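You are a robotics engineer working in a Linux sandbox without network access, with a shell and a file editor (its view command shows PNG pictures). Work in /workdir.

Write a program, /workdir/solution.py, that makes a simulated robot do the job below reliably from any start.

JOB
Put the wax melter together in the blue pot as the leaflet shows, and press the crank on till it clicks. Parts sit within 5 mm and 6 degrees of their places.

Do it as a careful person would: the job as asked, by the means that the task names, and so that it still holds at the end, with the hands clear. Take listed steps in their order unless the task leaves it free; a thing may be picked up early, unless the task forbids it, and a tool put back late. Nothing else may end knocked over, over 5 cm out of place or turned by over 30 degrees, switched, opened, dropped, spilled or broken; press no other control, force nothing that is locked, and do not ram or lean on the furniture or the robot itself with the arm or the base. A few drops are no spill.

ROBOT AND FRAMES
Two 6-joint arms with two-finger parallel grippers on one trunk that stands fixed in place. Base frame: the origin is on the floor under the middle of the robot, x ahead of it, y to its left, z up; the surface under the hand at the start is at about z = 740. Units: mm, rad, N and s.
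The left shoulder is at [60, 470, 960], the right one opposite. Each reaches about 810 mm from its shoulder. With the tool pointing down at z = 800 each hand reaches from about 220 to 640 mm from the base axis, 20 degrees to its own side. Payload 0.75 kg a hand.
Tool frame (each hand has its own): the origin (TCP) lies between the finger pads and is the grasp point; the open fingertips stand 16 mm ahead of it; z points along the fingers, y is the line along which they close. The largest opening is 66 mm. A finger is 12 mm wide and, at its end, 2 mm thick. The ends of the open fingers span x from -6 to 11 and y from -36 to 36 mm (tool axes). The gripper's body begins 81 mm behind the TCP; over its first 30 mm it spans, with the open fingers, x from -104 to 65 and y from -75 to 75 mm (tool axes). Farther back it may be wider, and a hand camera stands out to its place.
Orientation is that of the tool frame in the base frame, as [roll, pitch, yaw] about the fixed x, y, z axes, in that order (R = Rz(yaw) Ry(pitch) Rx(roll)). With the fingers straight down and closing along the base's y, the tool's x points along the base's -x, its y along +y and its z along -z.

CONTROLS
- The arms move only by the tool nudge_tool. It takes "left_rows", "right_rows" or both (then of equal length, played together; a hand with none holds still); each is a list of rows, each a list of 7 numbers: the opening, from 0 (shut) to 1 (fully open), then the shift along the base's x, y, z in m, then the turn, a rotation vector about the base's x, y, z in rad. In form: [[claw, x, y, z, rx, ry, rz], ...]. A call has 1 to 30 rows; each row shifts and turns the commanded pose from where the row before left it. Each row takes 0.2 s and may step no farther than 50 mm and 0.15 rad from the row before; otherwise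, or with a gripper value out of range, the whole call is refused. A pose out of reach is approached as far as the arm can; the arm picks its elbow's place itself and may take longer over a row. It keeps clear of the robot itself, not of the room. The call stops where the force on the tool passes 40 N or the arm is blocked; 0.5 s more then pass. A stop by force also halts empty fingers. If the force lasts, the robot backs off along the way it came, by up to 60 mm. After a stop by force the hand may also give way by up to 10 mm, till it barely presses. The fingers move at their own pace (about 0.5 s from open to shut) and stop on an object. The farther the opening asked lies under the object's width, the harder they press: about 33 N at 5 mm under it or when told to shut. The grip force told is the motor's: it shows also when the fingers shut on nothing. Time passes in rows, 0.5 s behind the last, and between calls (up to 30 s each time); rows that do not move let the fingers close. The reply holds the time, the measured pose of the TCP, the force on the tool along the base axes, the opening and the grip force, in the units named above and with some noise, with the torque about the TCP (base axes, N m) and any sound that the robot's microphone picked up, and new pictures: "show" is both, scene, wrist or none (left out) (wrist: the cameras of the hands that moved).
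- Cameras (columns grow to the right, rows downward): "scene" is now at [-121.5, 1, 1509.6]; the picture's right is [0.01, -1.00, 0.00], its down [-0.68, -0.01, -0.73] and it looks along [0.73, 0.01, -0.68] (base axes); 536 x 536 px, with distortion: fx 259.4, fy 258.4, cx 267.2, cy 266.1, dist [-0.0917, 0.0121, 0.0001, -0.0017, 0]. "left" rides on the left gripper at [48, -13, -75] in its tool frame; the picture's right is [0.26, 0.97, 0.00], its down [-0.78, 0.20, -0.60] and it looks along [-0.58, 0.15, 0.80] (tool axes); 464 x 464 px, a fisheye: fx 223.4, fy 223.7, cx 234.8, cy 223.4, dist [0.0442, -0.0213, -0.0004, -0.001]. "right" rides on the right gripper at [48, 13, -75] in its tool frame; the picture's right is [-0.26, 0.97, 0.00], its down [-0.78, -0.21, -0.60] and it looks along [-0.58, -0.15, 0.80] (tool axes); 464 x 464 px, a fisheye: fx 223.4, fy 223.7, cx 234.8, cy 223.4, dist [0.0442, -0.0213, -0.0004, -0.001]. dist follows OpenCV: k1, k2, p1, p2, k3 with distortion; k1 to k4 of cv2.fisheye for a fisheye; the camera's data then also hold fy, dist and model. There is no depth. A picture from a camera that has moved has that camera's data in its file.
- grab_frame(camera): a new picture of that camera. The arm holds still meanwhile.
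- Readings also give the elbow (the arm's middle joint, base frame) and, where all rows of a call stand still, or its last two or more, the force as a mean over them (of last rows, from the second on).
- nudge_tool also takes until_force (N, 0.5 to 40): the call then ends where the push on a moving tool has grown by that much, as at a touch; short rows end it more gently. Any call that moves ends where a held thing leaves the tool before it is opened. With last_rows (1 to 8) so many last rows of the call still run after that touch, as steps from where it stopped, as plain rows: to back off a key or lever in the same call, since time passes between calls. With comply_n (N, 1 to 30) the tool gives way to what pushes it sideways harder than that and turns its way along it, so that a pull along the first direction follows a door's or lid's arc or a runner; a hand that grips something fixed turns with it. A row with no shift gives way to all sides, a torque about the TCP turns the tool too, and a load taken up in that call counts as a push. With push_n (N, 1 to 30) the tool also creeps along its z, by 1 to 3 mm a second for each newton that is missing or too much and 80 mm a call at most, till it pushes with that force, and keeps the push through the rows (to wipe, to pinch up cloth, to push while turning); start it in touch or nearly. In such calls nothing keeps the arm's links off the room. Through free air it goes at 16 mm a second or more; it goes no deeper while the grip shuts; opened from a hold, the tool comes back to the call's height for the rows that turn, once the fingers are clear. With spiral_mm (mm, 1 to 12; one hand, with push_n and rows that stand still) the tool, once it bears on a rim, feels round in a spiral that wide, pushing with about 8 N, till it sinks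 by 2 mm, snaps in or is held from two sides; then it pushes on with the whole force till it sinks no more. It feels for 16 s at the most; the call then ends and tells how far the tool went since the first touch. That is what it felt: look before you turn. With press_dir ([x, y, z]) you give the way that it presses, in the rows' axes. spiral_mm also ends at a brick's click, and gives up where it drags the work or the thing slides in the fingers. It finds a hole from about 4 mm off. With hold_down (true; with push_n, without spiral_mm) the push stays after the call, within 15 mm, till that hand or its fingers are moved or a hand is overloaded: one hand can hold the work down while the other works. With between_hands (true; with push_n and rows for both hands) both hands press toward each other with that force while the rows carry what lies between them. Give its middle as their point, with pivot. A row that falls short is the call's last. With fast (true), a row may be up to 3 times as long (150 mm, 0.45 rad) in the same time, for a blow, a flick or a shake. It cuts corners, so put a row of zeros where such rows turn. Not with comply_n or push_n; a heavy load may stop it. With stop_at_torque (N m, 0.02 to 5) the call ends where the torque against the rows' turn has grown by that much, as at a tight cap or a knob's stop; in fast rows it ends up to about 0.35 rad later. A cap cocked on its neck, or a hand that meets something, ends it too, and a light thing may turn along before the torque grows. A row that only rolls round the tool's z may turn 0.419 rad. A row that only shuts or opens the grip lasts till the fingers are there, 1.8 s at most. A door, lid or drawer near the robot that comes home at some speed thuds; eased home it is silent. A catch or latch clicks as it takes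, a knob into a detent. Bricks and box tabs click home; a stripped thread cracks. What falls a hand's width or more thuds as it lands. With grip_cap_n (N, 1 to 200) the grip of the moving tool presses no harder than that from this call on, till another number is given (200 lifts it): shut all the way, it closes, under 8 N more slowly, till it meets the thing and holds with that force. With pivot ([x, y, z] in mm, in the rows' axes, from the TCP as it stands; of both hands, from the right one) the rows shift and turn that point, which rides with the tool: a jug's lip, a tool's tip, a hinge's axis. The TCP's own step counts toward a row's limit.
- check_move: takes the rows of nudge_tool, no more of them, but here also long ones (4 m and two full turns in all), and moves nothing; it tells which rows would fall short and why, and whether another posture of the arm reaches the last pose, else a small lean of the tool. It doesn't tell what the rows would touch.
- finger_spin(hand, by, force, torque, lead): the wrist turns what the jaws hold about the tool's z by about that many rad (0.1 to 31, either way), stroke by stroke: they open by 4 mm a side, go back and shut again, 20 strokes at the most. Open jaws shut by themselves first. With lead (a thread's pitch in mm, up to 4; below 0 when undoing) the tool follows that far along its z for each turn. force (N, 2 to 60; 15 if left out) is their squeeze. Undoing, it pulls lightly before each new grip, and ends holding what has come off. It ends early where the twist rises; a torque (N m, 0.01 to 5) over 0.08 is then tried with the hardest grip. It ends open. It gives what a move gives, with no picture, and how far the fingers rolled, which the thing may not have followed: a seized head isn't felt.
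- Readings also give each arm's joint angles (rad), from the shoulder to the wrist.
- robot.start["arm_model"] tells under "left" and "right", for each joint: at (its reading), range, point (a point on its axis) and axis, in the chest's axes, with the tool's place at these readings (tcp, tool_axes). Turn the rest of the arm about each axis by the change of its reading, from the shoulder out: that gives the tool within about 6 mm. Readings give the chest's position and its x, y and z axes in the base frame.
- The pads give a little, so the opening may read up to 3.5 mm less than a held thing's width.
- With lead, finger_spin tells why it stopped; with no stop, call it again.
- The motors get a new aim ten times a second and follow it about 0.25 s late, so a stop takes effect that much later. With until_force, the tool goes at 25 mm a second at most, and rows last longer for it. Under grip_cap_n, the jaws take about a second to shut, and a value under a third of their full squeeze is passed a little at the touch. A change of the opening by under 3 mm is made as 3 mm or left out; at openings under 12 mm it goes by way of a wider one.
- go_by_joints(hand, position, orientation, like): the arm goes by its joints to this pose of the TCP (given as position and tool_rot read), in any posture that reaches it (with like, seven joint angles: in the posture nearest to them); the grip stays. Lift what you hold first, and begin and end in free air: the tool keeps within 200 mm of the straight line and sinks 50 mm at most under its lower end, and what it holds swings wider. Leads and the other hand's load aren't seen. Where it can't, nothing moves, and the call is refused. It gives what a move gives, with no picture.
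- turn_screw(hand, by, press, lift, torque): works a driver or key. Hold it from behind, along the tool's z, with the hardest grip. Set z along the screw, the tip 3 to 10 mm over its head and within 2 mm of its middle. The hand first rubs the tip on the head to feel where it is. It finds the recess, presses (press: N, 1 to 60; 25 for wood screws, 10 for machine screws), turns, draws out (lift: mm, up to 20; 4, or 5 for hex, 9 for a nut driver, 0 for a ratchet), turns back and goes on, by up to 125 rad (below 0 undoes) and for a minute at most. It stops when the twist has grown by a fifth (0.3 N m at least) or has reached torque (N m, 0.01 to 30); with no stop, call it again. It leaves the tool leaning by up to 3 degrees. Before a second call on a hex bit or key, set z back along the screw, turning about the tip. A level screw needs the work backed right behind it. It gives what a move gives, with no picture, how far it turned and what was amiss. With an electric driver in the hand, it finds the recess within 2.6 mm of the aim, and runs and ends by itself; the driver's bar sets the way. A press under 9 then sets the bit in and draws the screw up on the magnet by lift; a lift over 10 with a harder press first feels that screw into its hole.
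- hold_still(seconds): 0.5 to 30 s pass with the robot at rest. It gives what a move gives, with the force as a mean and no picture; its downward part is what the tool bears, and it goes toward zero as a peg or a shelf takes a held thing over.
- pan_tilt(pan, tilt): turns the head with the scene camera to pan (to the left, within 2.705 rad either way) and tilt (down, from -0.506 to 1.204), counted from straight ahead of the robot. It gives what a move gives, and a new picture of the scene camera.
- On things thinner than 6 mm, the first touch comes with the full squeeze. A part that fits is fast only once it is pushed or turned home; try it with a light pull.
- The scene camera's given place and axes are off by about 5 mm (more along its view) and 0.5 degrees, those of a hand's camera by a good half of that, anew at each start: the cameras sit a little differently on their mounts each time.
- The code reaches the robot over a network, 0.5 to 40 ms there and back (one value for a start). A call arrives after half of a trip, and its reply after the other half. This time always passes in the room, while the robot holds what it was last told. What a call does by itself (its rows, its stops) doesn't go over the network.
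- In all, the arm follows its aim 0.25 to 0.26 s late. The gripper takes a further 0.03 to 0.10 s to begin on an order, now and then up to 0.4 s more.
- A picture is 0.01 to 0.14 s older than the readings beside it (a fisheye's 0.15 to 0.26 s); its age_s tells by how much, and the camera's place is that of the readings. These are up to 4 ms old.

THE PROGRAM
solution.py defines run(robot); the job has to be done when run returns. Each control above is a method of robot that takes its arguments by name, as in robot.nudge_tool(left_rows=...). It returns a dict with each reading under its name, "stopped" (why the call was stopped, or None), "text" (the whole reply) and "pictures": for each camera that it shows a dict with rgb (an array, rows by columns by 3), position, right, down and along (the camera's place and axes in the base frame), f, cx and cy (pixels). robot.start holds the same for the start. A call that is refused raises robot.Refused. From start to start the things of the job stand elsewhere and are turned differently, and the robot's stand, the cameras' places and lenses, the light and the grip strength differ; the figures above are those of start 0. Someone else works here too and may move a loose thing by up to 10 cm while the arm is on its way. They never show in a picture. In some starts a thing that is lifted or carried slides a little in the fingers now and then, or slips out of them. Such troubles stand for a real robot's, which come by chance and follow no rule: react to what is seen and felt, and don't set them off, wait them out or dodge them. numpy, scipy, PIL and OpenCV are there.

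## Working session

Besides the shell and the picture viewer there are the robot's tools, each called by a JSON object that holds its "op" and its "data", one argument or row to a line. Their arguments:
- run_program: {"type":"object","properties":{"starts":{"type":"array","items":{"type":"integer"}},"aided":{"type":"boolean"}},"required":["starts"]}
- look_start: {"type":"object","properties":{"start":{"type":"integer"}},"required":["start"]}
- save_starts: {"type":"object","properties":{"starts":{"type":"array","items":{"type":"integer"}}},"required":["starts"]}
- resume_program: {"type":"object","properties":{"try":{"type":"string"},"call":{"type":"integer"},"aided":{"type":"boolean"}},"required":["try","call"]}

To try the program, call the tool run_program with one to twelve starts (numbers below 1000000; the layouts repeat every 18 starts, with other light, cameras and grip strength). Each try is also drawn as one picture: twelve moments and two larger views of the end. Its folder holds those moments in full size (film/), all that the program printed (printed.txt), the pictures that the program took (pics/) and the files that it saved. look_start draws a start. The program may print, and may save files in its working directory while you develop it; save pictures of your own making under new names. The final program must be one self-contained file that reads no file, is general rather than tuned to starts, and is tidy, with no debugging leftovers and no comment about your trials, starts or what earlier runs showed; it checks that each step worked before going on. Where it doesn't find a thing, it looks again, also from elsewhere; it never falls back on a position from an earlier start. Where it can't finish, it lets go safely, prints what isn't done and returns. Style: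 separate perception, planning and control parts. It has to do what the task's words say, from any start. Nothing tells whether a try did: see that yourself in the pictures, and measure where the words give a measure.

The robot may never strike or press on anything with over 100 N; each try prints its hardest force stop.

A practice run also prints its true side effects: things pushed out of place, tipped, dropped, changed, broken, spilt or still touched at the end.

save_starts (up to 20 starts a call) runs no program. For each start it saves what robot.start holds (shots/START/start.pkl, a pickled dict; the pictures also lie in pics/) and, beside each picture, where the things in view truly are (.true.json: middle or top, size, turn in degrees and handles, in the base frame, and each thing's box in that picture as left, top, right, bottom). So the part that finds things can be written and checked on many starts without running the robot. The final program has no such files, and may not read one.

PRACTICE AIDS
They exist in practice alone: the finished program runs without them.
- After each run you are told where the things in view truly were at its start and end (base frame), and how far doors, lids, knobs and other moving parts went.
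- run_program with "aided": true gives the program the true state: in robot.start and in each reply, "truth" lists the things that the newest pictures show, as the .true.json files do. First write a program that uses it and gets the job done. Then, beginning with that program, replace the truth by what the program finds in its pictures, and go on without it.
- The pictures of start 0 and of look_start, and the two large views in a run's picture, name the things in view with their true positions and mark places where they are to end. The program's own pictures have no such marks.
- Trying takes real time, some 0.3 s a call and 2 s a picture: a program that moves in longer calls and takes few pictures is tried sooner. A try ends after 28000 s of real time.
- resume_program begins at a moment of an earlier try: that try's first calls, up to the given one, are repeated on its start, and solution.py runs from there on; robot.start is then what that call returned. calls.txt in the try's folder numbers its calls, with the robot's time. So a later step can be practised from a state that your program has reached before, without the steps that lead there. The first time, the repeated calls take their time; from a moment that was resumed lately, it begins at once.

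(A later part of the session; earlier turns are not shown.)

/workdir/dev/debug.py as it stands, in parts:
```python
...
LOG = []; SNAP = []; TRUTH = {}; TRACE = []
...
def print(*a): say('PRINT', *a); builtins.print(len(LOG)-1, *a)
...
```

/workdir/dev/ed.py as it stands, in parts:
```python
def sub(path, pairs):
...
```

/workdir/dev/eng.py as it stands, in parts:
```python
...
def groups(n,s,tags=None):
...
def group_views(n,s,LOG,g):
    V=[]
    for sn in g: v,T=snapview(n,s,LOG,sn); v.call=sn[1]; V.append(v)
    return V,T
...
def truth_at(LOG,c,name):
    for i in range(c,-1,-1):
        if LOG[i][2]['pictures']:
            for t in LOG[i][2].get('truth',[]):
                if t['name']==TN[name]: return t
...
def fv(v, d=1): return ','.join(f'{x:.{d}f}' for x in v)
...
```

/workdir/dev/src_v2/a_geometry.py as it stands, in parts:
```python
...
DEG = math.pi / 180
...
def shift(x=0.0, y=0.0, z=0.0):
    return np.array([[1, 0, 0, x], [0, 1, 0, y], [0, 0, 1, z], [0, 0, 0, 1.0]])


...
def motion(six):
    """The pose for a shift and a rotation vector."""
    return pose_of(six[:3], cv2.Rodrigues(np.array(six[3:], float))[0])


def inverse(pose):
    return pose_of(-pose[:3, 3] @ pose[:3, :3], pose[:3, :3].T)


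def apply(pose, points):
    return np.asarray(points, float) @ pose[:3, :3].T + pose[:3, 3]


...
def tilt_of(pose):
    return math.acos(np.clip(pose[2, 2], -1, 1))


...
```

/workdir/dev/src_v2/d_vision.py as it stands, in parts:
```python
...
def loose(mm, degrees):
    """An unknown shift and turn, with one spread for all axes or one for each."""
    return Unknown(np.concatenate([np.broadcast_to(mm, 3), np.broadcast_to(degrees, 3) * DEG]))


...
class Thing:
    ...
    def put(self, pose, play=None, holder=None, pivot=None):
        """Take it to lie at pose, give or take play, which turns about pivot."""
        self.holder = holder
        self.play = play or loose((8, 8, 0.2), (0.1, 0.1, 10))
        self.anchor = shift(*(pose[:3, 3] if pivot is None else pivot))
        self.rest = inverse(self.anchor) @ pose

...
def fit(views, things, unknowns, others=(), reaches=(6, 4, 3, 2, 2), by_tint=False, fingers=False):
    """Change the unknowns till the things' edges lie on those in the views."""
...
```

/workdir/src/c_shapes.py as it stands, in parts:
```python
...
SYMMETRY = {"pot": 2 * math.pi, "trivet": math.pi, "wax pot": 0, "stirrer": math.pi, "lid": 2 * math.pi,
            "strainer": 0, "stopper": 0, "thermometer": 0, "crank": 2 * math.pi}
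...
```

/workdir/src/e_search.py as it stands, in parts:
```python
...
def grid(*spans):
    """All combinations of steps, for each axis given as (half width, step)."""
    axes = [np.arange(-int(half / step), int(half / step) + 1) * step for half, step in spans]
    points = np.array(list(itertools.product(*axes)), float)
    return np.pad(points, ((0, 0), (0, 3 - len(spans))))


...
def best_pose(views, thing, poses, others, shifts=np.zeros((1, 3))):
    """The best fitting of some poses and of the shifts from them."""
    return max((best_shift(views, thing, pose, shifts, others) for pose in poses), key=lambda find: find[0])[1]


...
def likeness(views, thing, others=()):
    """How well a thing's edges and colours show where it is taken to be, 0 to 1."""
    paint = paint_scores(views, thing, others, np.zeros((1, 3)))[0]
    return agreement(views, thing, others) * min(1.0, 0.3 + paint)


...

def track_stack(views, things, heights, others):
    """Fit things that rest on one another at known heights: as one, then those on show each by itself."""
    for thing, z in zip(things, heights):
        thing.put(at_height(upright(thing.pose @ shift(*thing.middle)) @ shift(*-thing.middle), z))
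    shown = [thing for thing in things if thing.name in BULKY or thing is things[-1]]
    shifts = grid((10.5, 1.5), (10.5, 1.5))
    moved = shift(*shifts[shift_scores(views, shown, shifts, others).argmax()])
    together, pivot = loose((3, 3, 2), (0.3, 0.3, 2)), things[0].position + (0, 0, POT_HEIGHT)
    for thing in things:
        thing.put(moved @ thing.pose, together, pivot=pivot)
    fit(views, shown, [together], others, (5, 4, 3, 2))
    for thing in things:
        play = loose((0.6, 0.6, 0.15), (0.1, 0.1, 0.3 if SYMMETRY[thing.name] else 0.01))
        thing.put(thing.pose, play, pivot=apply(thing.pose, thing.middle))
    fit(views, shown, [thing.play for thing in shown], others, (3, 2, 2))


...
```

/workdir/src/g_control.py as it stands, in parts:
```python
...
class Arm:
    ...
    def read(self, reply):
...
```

View /workdir/m1.png

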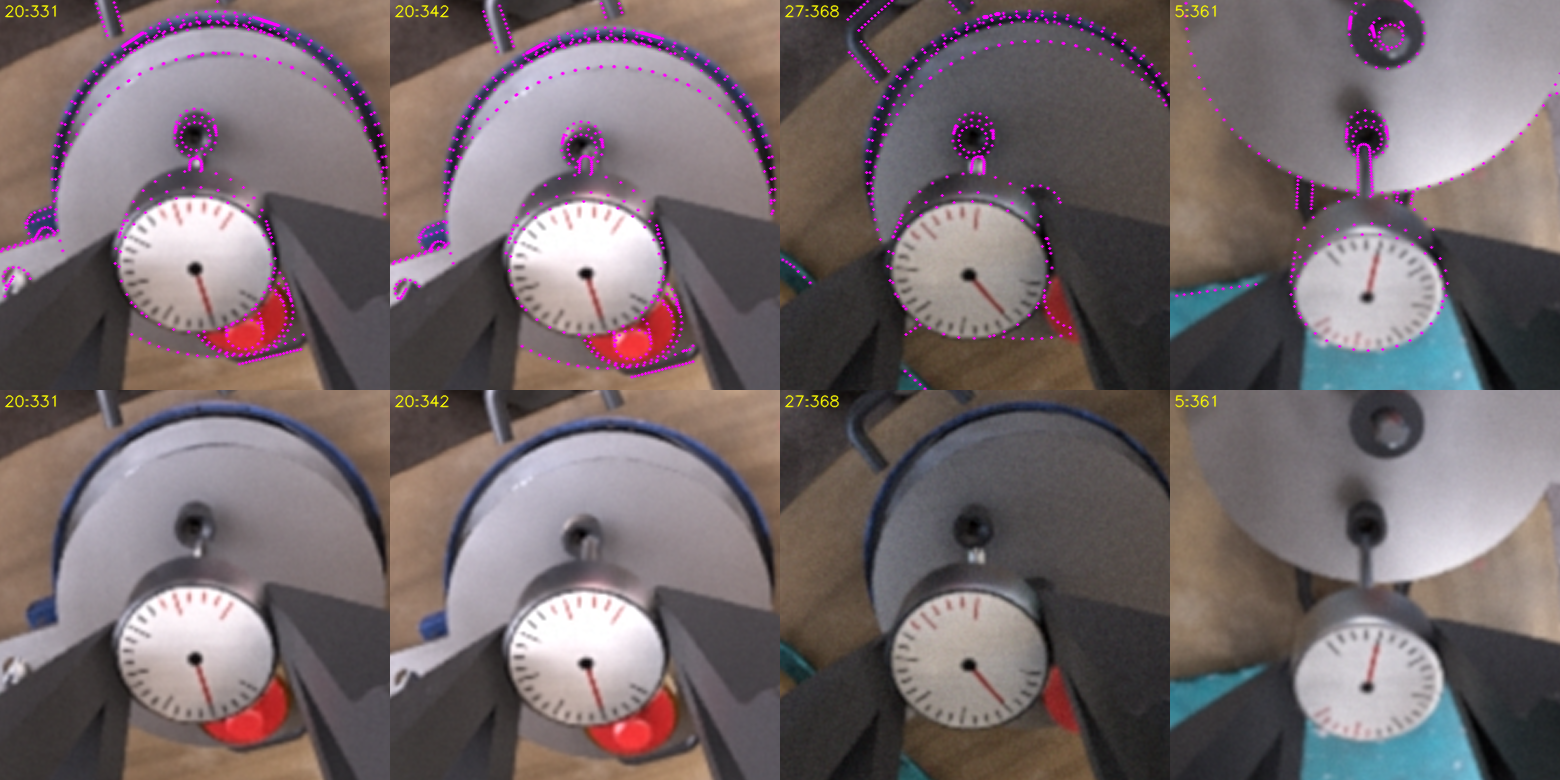

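```bash
cd /workdir && cp -r src dev/src_v3 && cd dev && cat ed.py && python3 - <<'E'
from ed import sub
sub('src/e_search.py',[('''def track_stack(views''','''def track_lean(views, thing, others, pivot, degrees):
    """Fit a thing that may lean in its seat, about a point of its own, by up to so many degrees."""
    about, step = shift(*pivot), degrees / 4
    poses = [thing.pose @ about @ motion(np.pad(lean * DEG, (3, 0))) @ inverse(about)
             for lean in sorted(grid((degrees, step), (degrees, step)), key=length)]
    pose = best_pose(views, thing, poses, others, grid((1, 1), (1, 1)))
    thing.put(pose, loose(step / 3, (step, step, 2 if SYMMETRY[thing.name] else 0.01)), pivot=apply(pose, pivot))
    fit(views, [thing], [thing.play], others, (4, 3, 2))


def track_stack(views''')])
E
cat > t8.py <<'E'
from eng import *
import re
from multiprocessing import Pool
def one(d):
    n=int(os.path.basename(d)[:3]); s=d.split('start')[-1]; out=[]
    tr=open(d+'/trace.txt').read(); LOG,gs=groups(n,s,['stack'])
    for name,pat,piv,deg in (('stirrer',r'(\d+) CHECK stirrer',(0,0,8),4),('stopper',r'(\d+) CHECK stopper',(0,0,4),28)):
        m=re.findall(pat,tr)
        if not m: continue
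        c=int(m[-1])
        for g in [g for g in gs if g[-1][1]>=c and len(g)==2][:2 if name=='stirrer' else 1]:
            V,T=group_views(n,s,LOG,g); t=next(t for t in T if t.name==name); p0=t.pose; l0=likeness(V,t,T)
            t0=time.time(); track_lean(V,t,T,piv,deg)
            out.append(f"{name[:4]} {l0:.2f}>{likeness(V,t,T):.2f} t{tilt_of(t.pose)/DEG:.1f}/{truth_at(LOG,V[-1].call,name)['tilt']} top {fv(apply(t.pose,2*t.middle)-apply(p0,2*t.middle))}")
    return f'{s:>3} '+' | '.join(out)+f' {time.time()-t0:.1f}s'
with Pool(8) as p: print('\n'.join(p.map(one,sorted(glob.glob('/workdir/runs/009_*')+glob.glob('/workdir/runs/010_*')))))
E
nproc; python3 t8.py
```

```text
def sub(path, pairs):
    path='/workdir/'+path
    s=open(path).read()
    for a,b in pairs:
        if isinstance(a,tuple):
            i=s.index(a[0]); j=s.index(a[1],i) if a[1] else len(s); s=s[:i]+b+s[j:]
        else:
            assert s.count(a)==1,(path,a,s.count(a)); s=s.replace(a,b)
    open(path,'w').write(s)
2
  1 stir 0.74>0.74 t0.7/0 top -0.2,-0.5,-0.0 | stir 0.74>0.72 t0.4/0 top -0.2,-0.3,0.1 | stop 0.75>0.74 t3.0/0 top 0.5,-0.1,-0.0 4.2s
 10 stir 0.69>0.72 t0.5/0 top 0.3,0.2,0.1 | stir 0.71>0.71 t0.4/0 top 0.1,0.1,0.1 | stop 0.73>0.77 t0.7/0 top -0.1,-0.2,-0.8 4.3s
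  3 stir 0.77>0.78 t0.2/0 top 0.1,0.1,0.3 | stir 0.76>0.77 t0.4/0 top -0.1,0.0,0.4 | stop 0.74>0.76 t2.3/0 top -0.3,-0.2,-0.1 4.4s
  5 stir 0.70>0.72 t0.4/0 top 0.2,0.2,0.2 | stir 0.67>0.68 t0.3/0 top 0.1,0.0,0.1 | stop 0.71>0.69 t1.7/0 top 0.2,0.1,1.1 4.3s
 18 stir 0.70>0.77 t0.3/0 top -0.1,0.0,0.1 | stir 0.72>0.73 t0.3/0 top 0.0,0.1,0.2 | stop 0.80>0.80 t2.7/0 top -0.5,-0.1,0.5 4.4s
 20 stir 0.62>0.65 t0.9/2 top -1.0,0.1,0.2 | stir 0.68>0.73 t0.8/2 top -0.2,0.1,-0.0 | stop 0.73>0.78 t2.2/0 top -0.5,0.0,-0.1 4.3s
 22 stir 0.72>0.77 t0.1/0 top 0.3,-0.2,0.5 | stir 0.76>0.77 t0.4/0 top 0.5,-0.2,0.4 | stop 0.71>0.76 t4.4/0 top -0.9,0.1,0.6 4.4s
 24 stir 0.68>0.72 t0.1/0 top -0.1,0.1,0.2 | stir 0.70>0.68 t0.1/0 top -0.0,0.0,0.2 | stop 0.76>0.79 t3.1/0 top -0.4,-0.3,0.1 4.4s
 25 stir 0.70>0.71 t0.7/0 top 0.3,0.5,0.3 | stir 0.74>0.74 t0.2/0 top 0.2,-0.0,0.2 | stop 0.73>0.77 t1.8/0 top 0.1,-0.3,-1.6 3.9s
 26 stir 0.54>0.64 t1.8/3 top -1.0,-6.0,0.4 | stir 0.54>0.63 t2.8/3 top -1.1,-5.9,0.2 2.5s
 27 stir 0.76>0.77 t0.7/0 top -0.2,0.0,0.3 | stir 0.70>0.70 t0.3/0 top -0.1,-0.0,0.1 | stop 0.38>0.53 t4.4/25 top 1.3,-2.2,2.1 3.9s
 29 stir 0.74>0.78 t0.2/0 top 0.2,0.2,0.1 | stir 0.76>0.75 t0.2/0 top -0.1,0.0,0.1 | stop 0.67>0.70 t3.6/0 top -0.5,0.6,0.1 3.7s
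 30 stir 0.71>0.72 t0.4/0 top -0.1,-0.0,0.1 | stir 0.74>0.74 t0.3/0 top -0.2,0.5,0.1 | stop 0.81>0.81 t1.3/0 top -0.2,-0.2,-0.4 3.7s
 31 stir 0.74>0.77 t0.2/0 top 0.5,0.0,0.3 | stir 0.75>0.75 t0.4/0 top 0.3,-0.0,0.4 | stop 0.72>0.76 t2.2/0 top -0.3,0.4,0.9 3.9s
 32 stir 0.75>0.76 t0.6/0 top 0.5,0.2,0.2 | stir 0.73>0.73 t0.2/0 top -0.0,-0.1,0.2 | stop 0.72>0.72 t1.1/0 top -0.0,0.3,0.6 3.5s
 33 stir 0.75>0.77 t0.4/0 top 0.2,0.3,0.1 | stir 0.77>0.76 t0.4/0 top 0.1,0.1,0.0 | stop 0.80>0.84 t3.5/0 top -0.6,-0.1,-0.1 3.7s
```

```bash
cd /workdir/dev && python3 - <<'E'
from ed import sub
sub('src/e_search.py',[('''    pose = best_pose(views, thing, poses, others, grid((1, 1), (1, 1)))
    thing.put(pose, loose(step / 3, (step, step, 2 if SYMMETRY[thing.name] else 0.01)), pivot=apply(pose, pivot))
''','''    pose = best_pose(views, thing, poses, others, grid(*[(mm, mm / 3)] * 3))
    thing.put(pose, loose(mm / 3, (step, step, 2 if SYMMETRY[thing.name] else 0.01)), pivot=apply(pose, pivot))
'''),('others, pivot, degrees):','others, pivot, mm, degrees):'),('by up to so many degrees."""\n    about','within so many mm and degrees."""\n    about')])
E
sed -i "s/(0,0,8),4)/(0,0,8),(1,4))/; s/(0,0,4),28)/(0,0,11),(4.5,28))/; s/piv,deg)$/piv,*deg)/" t8.py; python3 t8.py
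```

```text
  1 stir 0.74>0.74 t0.6/0 top -0.1,-0.4,0.7 | stir 0.74>0.74 t0.8/0 top 0.2,0.2,1.0 | stop 0.75>0.74 t3.3/0 top 0.5,-0.2,-0.3 4.8s
 10 stir 0.69>0.72 t0.5/0 top 0.2,0.3,0.1 | stir 0.71>0.72 t0.4/0 top -0.0,0.2,0.6 | stop 0.73>0.76 t3.7/0 top -0.7,-0.1,0.0 4.9s
  3 stir 0.77>0.79 t0.1/0 top 0.1,-0.1,1.3 | stir 0.76>0.77 t0.4/0 top -0.1,0.0,0.6 | stop 0.74>0.76 t2.1/0 top -0.3,-0.1,-0.2 4.8s
  5 stir 0.70>0.71 t0.4/0 top 0.1,0.5,-0.5 | stir 0.67>0.67 t0.2/0 top 0.1,0.0,0.1 | stop 0.71>0.69 t4.2/0 top 0.3,0.8,3.6 4.9s
 18 stir 0.70>0.71 t0.7/0 top -0.1,-0.1,0.1 | stir 0.72>0.75 t0.4/0 top 0.0,0.1,1.1 | stop 0.80>0.81 t2.6/0 top -0.5,-0.1,0.4 4.9s
 20 stir 0.62>0.64 t0.7/2 top -0.9,0.0,1.2 | stir 0.68>0.73 t0.8/2 top -0.1,0.1,-0.3 | stop 0.73>0.77 t2.2/0 top -0.5,0.0,-0.1 4.8s
 22 stir 0.72>0.78 t0.1/0 top 0.2,-0.3,1.4 | stir 0.76>0.78 t0.4/0 top 0.4,-0.2,1.0 | stop 0.71>0.76 t4.2/0 top -0.9,0.1,0.5 5.0s
 24 stir 0.68>0.73 t0.2/0 top -0.0,-0.2,1.0 | stir 0.70>0.69 t0.2/0 top -0.0,0.0,0.2 | stop 0.76>0.79 t3.1/0 top -0.4,-0.2,-0.0 5.1s
 25 stir 0.70>0.71 t0.6/0 top 0.2,0.4,0.6 | stir 0.74>0.74 t0.1/0 top 0.1,0.0,0.1 | stop 0.73>0.77 t1.9/0 top 0.1,-0.3,-1.5 4.3s
 26 stir 0.54>0.64 t2.0/3 top -1.2,-6.2,1.1 | stir 0.54>0.62 t2.9/3 top -1.4,-6.2,-1.1 3.5s
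 27 stir 0.76>0.77 t0.6/0 top -0.2,-0.0,0.9 | stir 0.70>0.70 t0.3/0 top -0.1,-0.1,-0.2 | stop 0.38>0.86 t23.0/25 top -1.4,-0.6,2.7 4.4s
 29 stir 0.74>0.77 t0.2/0 top 0.3,0.3,-0.4 | stir 0.76>0.76 t0.2/0 top 0.0,-0.0,-0.3 | stop 0.67>0.69 t3.6/0 top -0.5,0.6,0.0 4.3s
 30 stir 0.71>0.74 t0.4/0 top 0.0,0.1,1.0 | stir 0.74>0.74 t0.3/0 top -0.1,0.5,-0.1 | stop 0.81>0.81 t1.2/0 top -0.2,-0.2,-0.4 4.3s
 31 stir 0.74>0.77 t0.2/0 top 0.1,-0.1,0.9 | stir 0.75>0.75 t0.4/0 top 0.3,-0.0,0.4 | stop 0.72>0.76 t2.3/0 top -0.3,0.4,0.8 4.1s
 32 stir 0.75>0.77 t0.6/0 top 0.5,0.3,0.2 | stir 0.73>0.73 t0.4/0 top -0.1,-0.1,1.1 | stop 0.72>0.72 t1.2/0 top -0.0,0.3,0.5 4.1s
 33 stir 0.75>0.76 t0.4/0 top 0.4,0.3,-0.6 | stir 0.77>0.78 t0.3/0 top 0.2,-0.2,-0.6 | stop 0.80>0.84 t3.4/0 top -0.5,-0.1,-0.1 4.3s
```

```bash
cd /workdir && cat src/b_solids.py | sed -n 1,200p; cat dev/mock.py
```

```text
# =============================================================================
# Shapes
# =============================================================================

EDGE_SPACING = 3.0


def line_samples(start, end, spacing=EDGE_SPACING):
    """Rows of (point, tangent) along a straight edge."""
    start, end = np.asarray(start, float), np.asarray(end, float)
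    count = int(length(end - start) / spacing)
    share = (np.arange(count) + 0.5) / max(count, 1)
    return np.hstack([start + share[:, None] * (end - start),
                      np.tile(unit(end - start), (count, 1))])


def arc_samples(radius, z, centre=(0.0, 0.0), start=0.0, sweep=2 * math.pi):
    """Rows of (point, tangent) along a level arc."""
    count = int(np.clip(2 * math.pi * radius / EDGE_SPACING, 16, 90) * sweep / (2 * math.pi))
    angle = start + sweep * (np.arange(count) + 0.5) / count
    c, s = np.cos(angle), np.sin(angle)
    return np.column_stack([centre[0] + radius * c, centre[1] + radius * s,
                            np.full(count, z), -s, c, np.zeros(count)])


class Turned:
    """A solid of revolution, given by its outline of (radius, height) corners.

    The corners that soft names are rounded off and show no edge.
    """

    def __init__(self, outline, place=np.eye(4), soft=()):
        self.outline = np.array(outline, float)
        self.place = place
        self.circles = [arc_samples(r, z) for k, (r, z) in enumerate(self.outline) if r > 0 and k not in soft]

    def edges(self, eye):
        """Its circles, and the flanks that are seen from eye."""
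        eye = apply(inverse(self.place), eye)
        curves = list(self.circles)
        for (r0, z0), (r1, z1) in zip(self.outline, self.outline[1:]):
            if z1 - z0 < EDGE_SPACING:
                continue
            cosine = (r0 + (r1 - r0) * (eye[2] - z0) / (z1 - z0)) / (length(eye[:2]) + 1e-9)
            for sign in (-1, 1) if abs(cosine) < 1 else ():
                angle = bearing(eye) + sign * math.acos(cosine)
                c, s = math.cos(angle), math.sin(angle)
                curves.append(line_samples((r0 * c, r0 * s, z0), (r1 * c, r1 * s, z1), 2.0))
        return [np.hstack([apply(self.place, c[:, :3]), c[:, 3:] @ self.place[:3, :3].T])
                for c in curves]

    def cuts(self, eye, points):
        """Which of the sight lines from eye to the points pass through it."""
        local = inverse(self.place)
        eye = apply(local, eye)
        ray = (apply(local, points) - eye)[:, None, :]
        (r0, z0), (r1, z1) = self.outline[:-1].T, self.outline[1:].T
        rise = np.where(abs(z1 - z0) < 1e-3, 1e-3, z1 - z0)
        slope = (r1 - r0) / rise
        radius, growth = r0 + slope * (eye[2] - z0), slope * ray[..., 2]
        a = (ray[..., :2] ** 2).sum(-1) - growth ** 2
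        b = ray[..., :2] @ eye[:2] - radius * growth
        square = b * b - a * (eye[:2] @ eye[:2] - radius ** 2)
        hit = np.zeros(square.shape, bool)
        for sign in (-1, 1):
            t = (-b + sign * np.sqrt(np.maximum(square, 0))) / (a + 1e-12)
            share = (eye[2] + t * ray[..., 2] - z0) / rise
            hit |= (square > 0) & (t > 0) & (t < 1) & (share >= 0) & (share <= 1)
        return hit.any(axis=1)


class Convex:
    """A convex solid, given by its corners and the pairs of them that are edges."""

    def __init__(self, corners, pairs):
        self.corners = np.array(corners, float)
        self.faces = ConvexHull(self.corners).equations
        self.lines = [line_samples(self.corners[i], self.corners[j]) for i, j in pairs]

    def edges(self, eye):
        return self.lines

    def cuts(self, eye, points):
        outside = self.faces[:, :3] @ eye + self.faces[:, 3]
        rate = (points - eye) @ self.faces[:, :3].T + 1e-12
        t = -outside / rate
        enter = np.where(rate < 0, t, 0).max(axis=1).clip(0, None)
        leave = np.where(rate > 0, t, 1).min(axis=1).clip(None, 1)
        return enter < leave

    def distances(self, points):
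        """Roughly how far outside of it the points lie."""
        return (points @ self.faces[:, :3].T + self.faces[:, 3]).max(axis=1)


class Rim:
    """The level outline of a rounded rectangle, which hides nothing."""

    def __init__(self, half_x, half_y, radius, z):
        self.curves = []
        for k, (sx, sy) in enumerate([(1, 1), (-1, 1), (-1, -1), (1, -1)]):
            x, y = sx * (half_x - radius), sy * (half_y - radius)
            self.curves.append(arc_samples(radius, z, (x, y), k * math.pi / 2, math.pi / 2))
            side = ((x, sy * half_y, z), (-x, sy * half_y, z)) if sx == sy else \
                   ((sx * half_x, y, z), (sx * half_x, -y, z))
            self.curves.append(line_samples(*side, 2 * EDGE_SPACING))

    def edges(self, eye):
        return self.curves

    def cuts(self, eye, points):
        return np.zeros(len(points), bool)


def prism(polygon, bottom, top, sides=None):
    """An upright prism; sides names those of its sides that have edges."""
    n = len(polygon)
    corners = [(x, y, z) for z in (bottom, top) for x, y in polygon]
    sides = range(n) if sides is None else sides
    pairs = [(i + k, (i + 1) % n + k) for i in sides for k in (0, n)]
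    return Convex(corners, pairs + [(i, i + n) for i in sides if (i - 1) % n in sides])


def box(xs, ys, zs, sides=None):
    return prism([(xs[0], ys[0]), (xs[1], ys[0]), (xs[1], ys[1]), (xs[0], ys[1])], *zs, sides)


def rod(start, end, radius):
    along = np.subtract(end, start)
    place = shift(*start) @ turn_z(bearing(along)) @ turn_y(math.pi / 2)
    return Turned([(radius, 0), (radius, length(along))], place, soft=(0, 1))


# flow + planning test with stubbed perception
import eng,json
from eng import *
G=eng.__dict__
class Rob:
    class Refused(Exception): pass
    def __init__(s,n):
        s.start=pickle.load(open(f'/workdir/shots/{n}/start.pkl','rb')); s.C={}; s.n=0; s.rows=0; s.pics=0; s.w=dict(left=66,right=66)
        for h in SIDE: s.C[h]=forward_kinematics(h,inverse_kinematics(h,read_tool(s.start,h))-np.array([0,14,6,0,1,0])/1000)
        s.q={h:inverse_kinematics(h,read_tool(s.start,h)) for h in SIDE}
    def nudge_tool(s,show=None,**k):
        o=dict(s.start); s.n+=1; s.pics+=bool(show)
        for h in SIDE:
            for r in k.get(h+'_rows',[]):
                s.rows+=1; s.C[h]=displaced(s.C[h],np.array(r[1:])*[1000,1000,1000,1,1,1]); s.w[h]=max(r[0]*66,s.width)
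                c=inverse_kinematics(h,s.C[h])
                if c is None: print('   OUT OF REACH',s.n); continue
                s.q[h]=np.clip(s.q[h],c-lead_at(h,c,1),c-lead_at(h,c,-1))
                if abs(c[5])>3.05 or c[4]>2.2 or c[1]>1.25 or abs(c[3])>2.5: print('   LIMIT',s.n,c)
            T=forward_kinematics(h,s.q[h]); o[h+'_position']=T[:3,3]; o[h+'_tool_rot']=Rotation.from_matrix(T[:3,:3]).as_euler('xyz'); o[h+'_gripper_width']=s.w[h]
        o['stopped']=None; o['text']='snap'; return o
    def grab_frame(s,**k): s.pics+=1; return s.start
    pan_tilt=grab_frame; width=0
for f in ('track','track_held','likeness'): G[f]=lambda *a:1.0
for f in ('track_stack','read_dial','has_strayed'): G[f]=lambda *a:False
def survey(s):
    for a in s.arms.values(): s.park(a)
    T={}
    for f in glob.glob(f'/workdir/shots/{N}/**/*.true.json',recursive=True):
        d=json.load(open(f)); d=d if isinstance(d,list) else d.get('things',d)
        for t in d: T[t['name']]=t
    for n,t in true_things(T.values()).items():
        if t.name=='tray': s.trays.append(t)
        else: s.things[t.name]=t
    s.trays.sort(key=lambda t:-t.position[1])
    c=s.things['crank']
    if is_lying(c.pose): c.put(shift(*T['crank']['centre'][:2],753)@turn_z(np.random.RandomState(N).uniform(0,6.28))@turn_x(88*DEG*(1 if N%2 else -1))@shift(26,0,-18))
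Job.survey=survey
Job.find_stack=lambda s: s.views_toward(s.things["pot"].position+(0,0,60))
ps=G["plan_shove"]
def plan_shove(e,pot,way,A,B):
    r=ps(e,pot,way,A,B); tip=apply(r,FINGERTIP); OUT.append(f"S{e.hand[0]} z{tip[2]-737:.0f} l{180-tilt_of(r)/DEG:.0f} a{wrapped(bearing(r[:2,2])-outward(e.hand,pot.position+way/2))/DEG:.0f} c{A.crowding(r,0):.1f} q{e.angles(r)[5]:.1f}"); return r
G["plan_shove"]=plan_shove
op=Job.pick
def pick(s,arm,t,g,w): s.robot.width=w; return op(s,arm,t,g,w)
Job.pick=pick
pl=Job.arm_for
def arm_for(s,p,t):
    r=pl(s,p,t); OUT.append(f'{t.name[:4]} {r.hand[0]} {p.cost:.1f}/{180-tilt_of(p.grasp)/DEG:.0f}'); return r
Job.arm_for=arm_for
for N in map(int,sys.argv[1:]):
    r=Rob(N); j=Job(r); OUT=[]; t0=time.time()
    try: j.work(); j.withdraw()
    except Trouble as e: print('TROUBLE',e)
    print(N,r.n,r.rows,r.pics,'%.0fs'%(time.time()-t0),' | '.join(OUT),flush=True)
```

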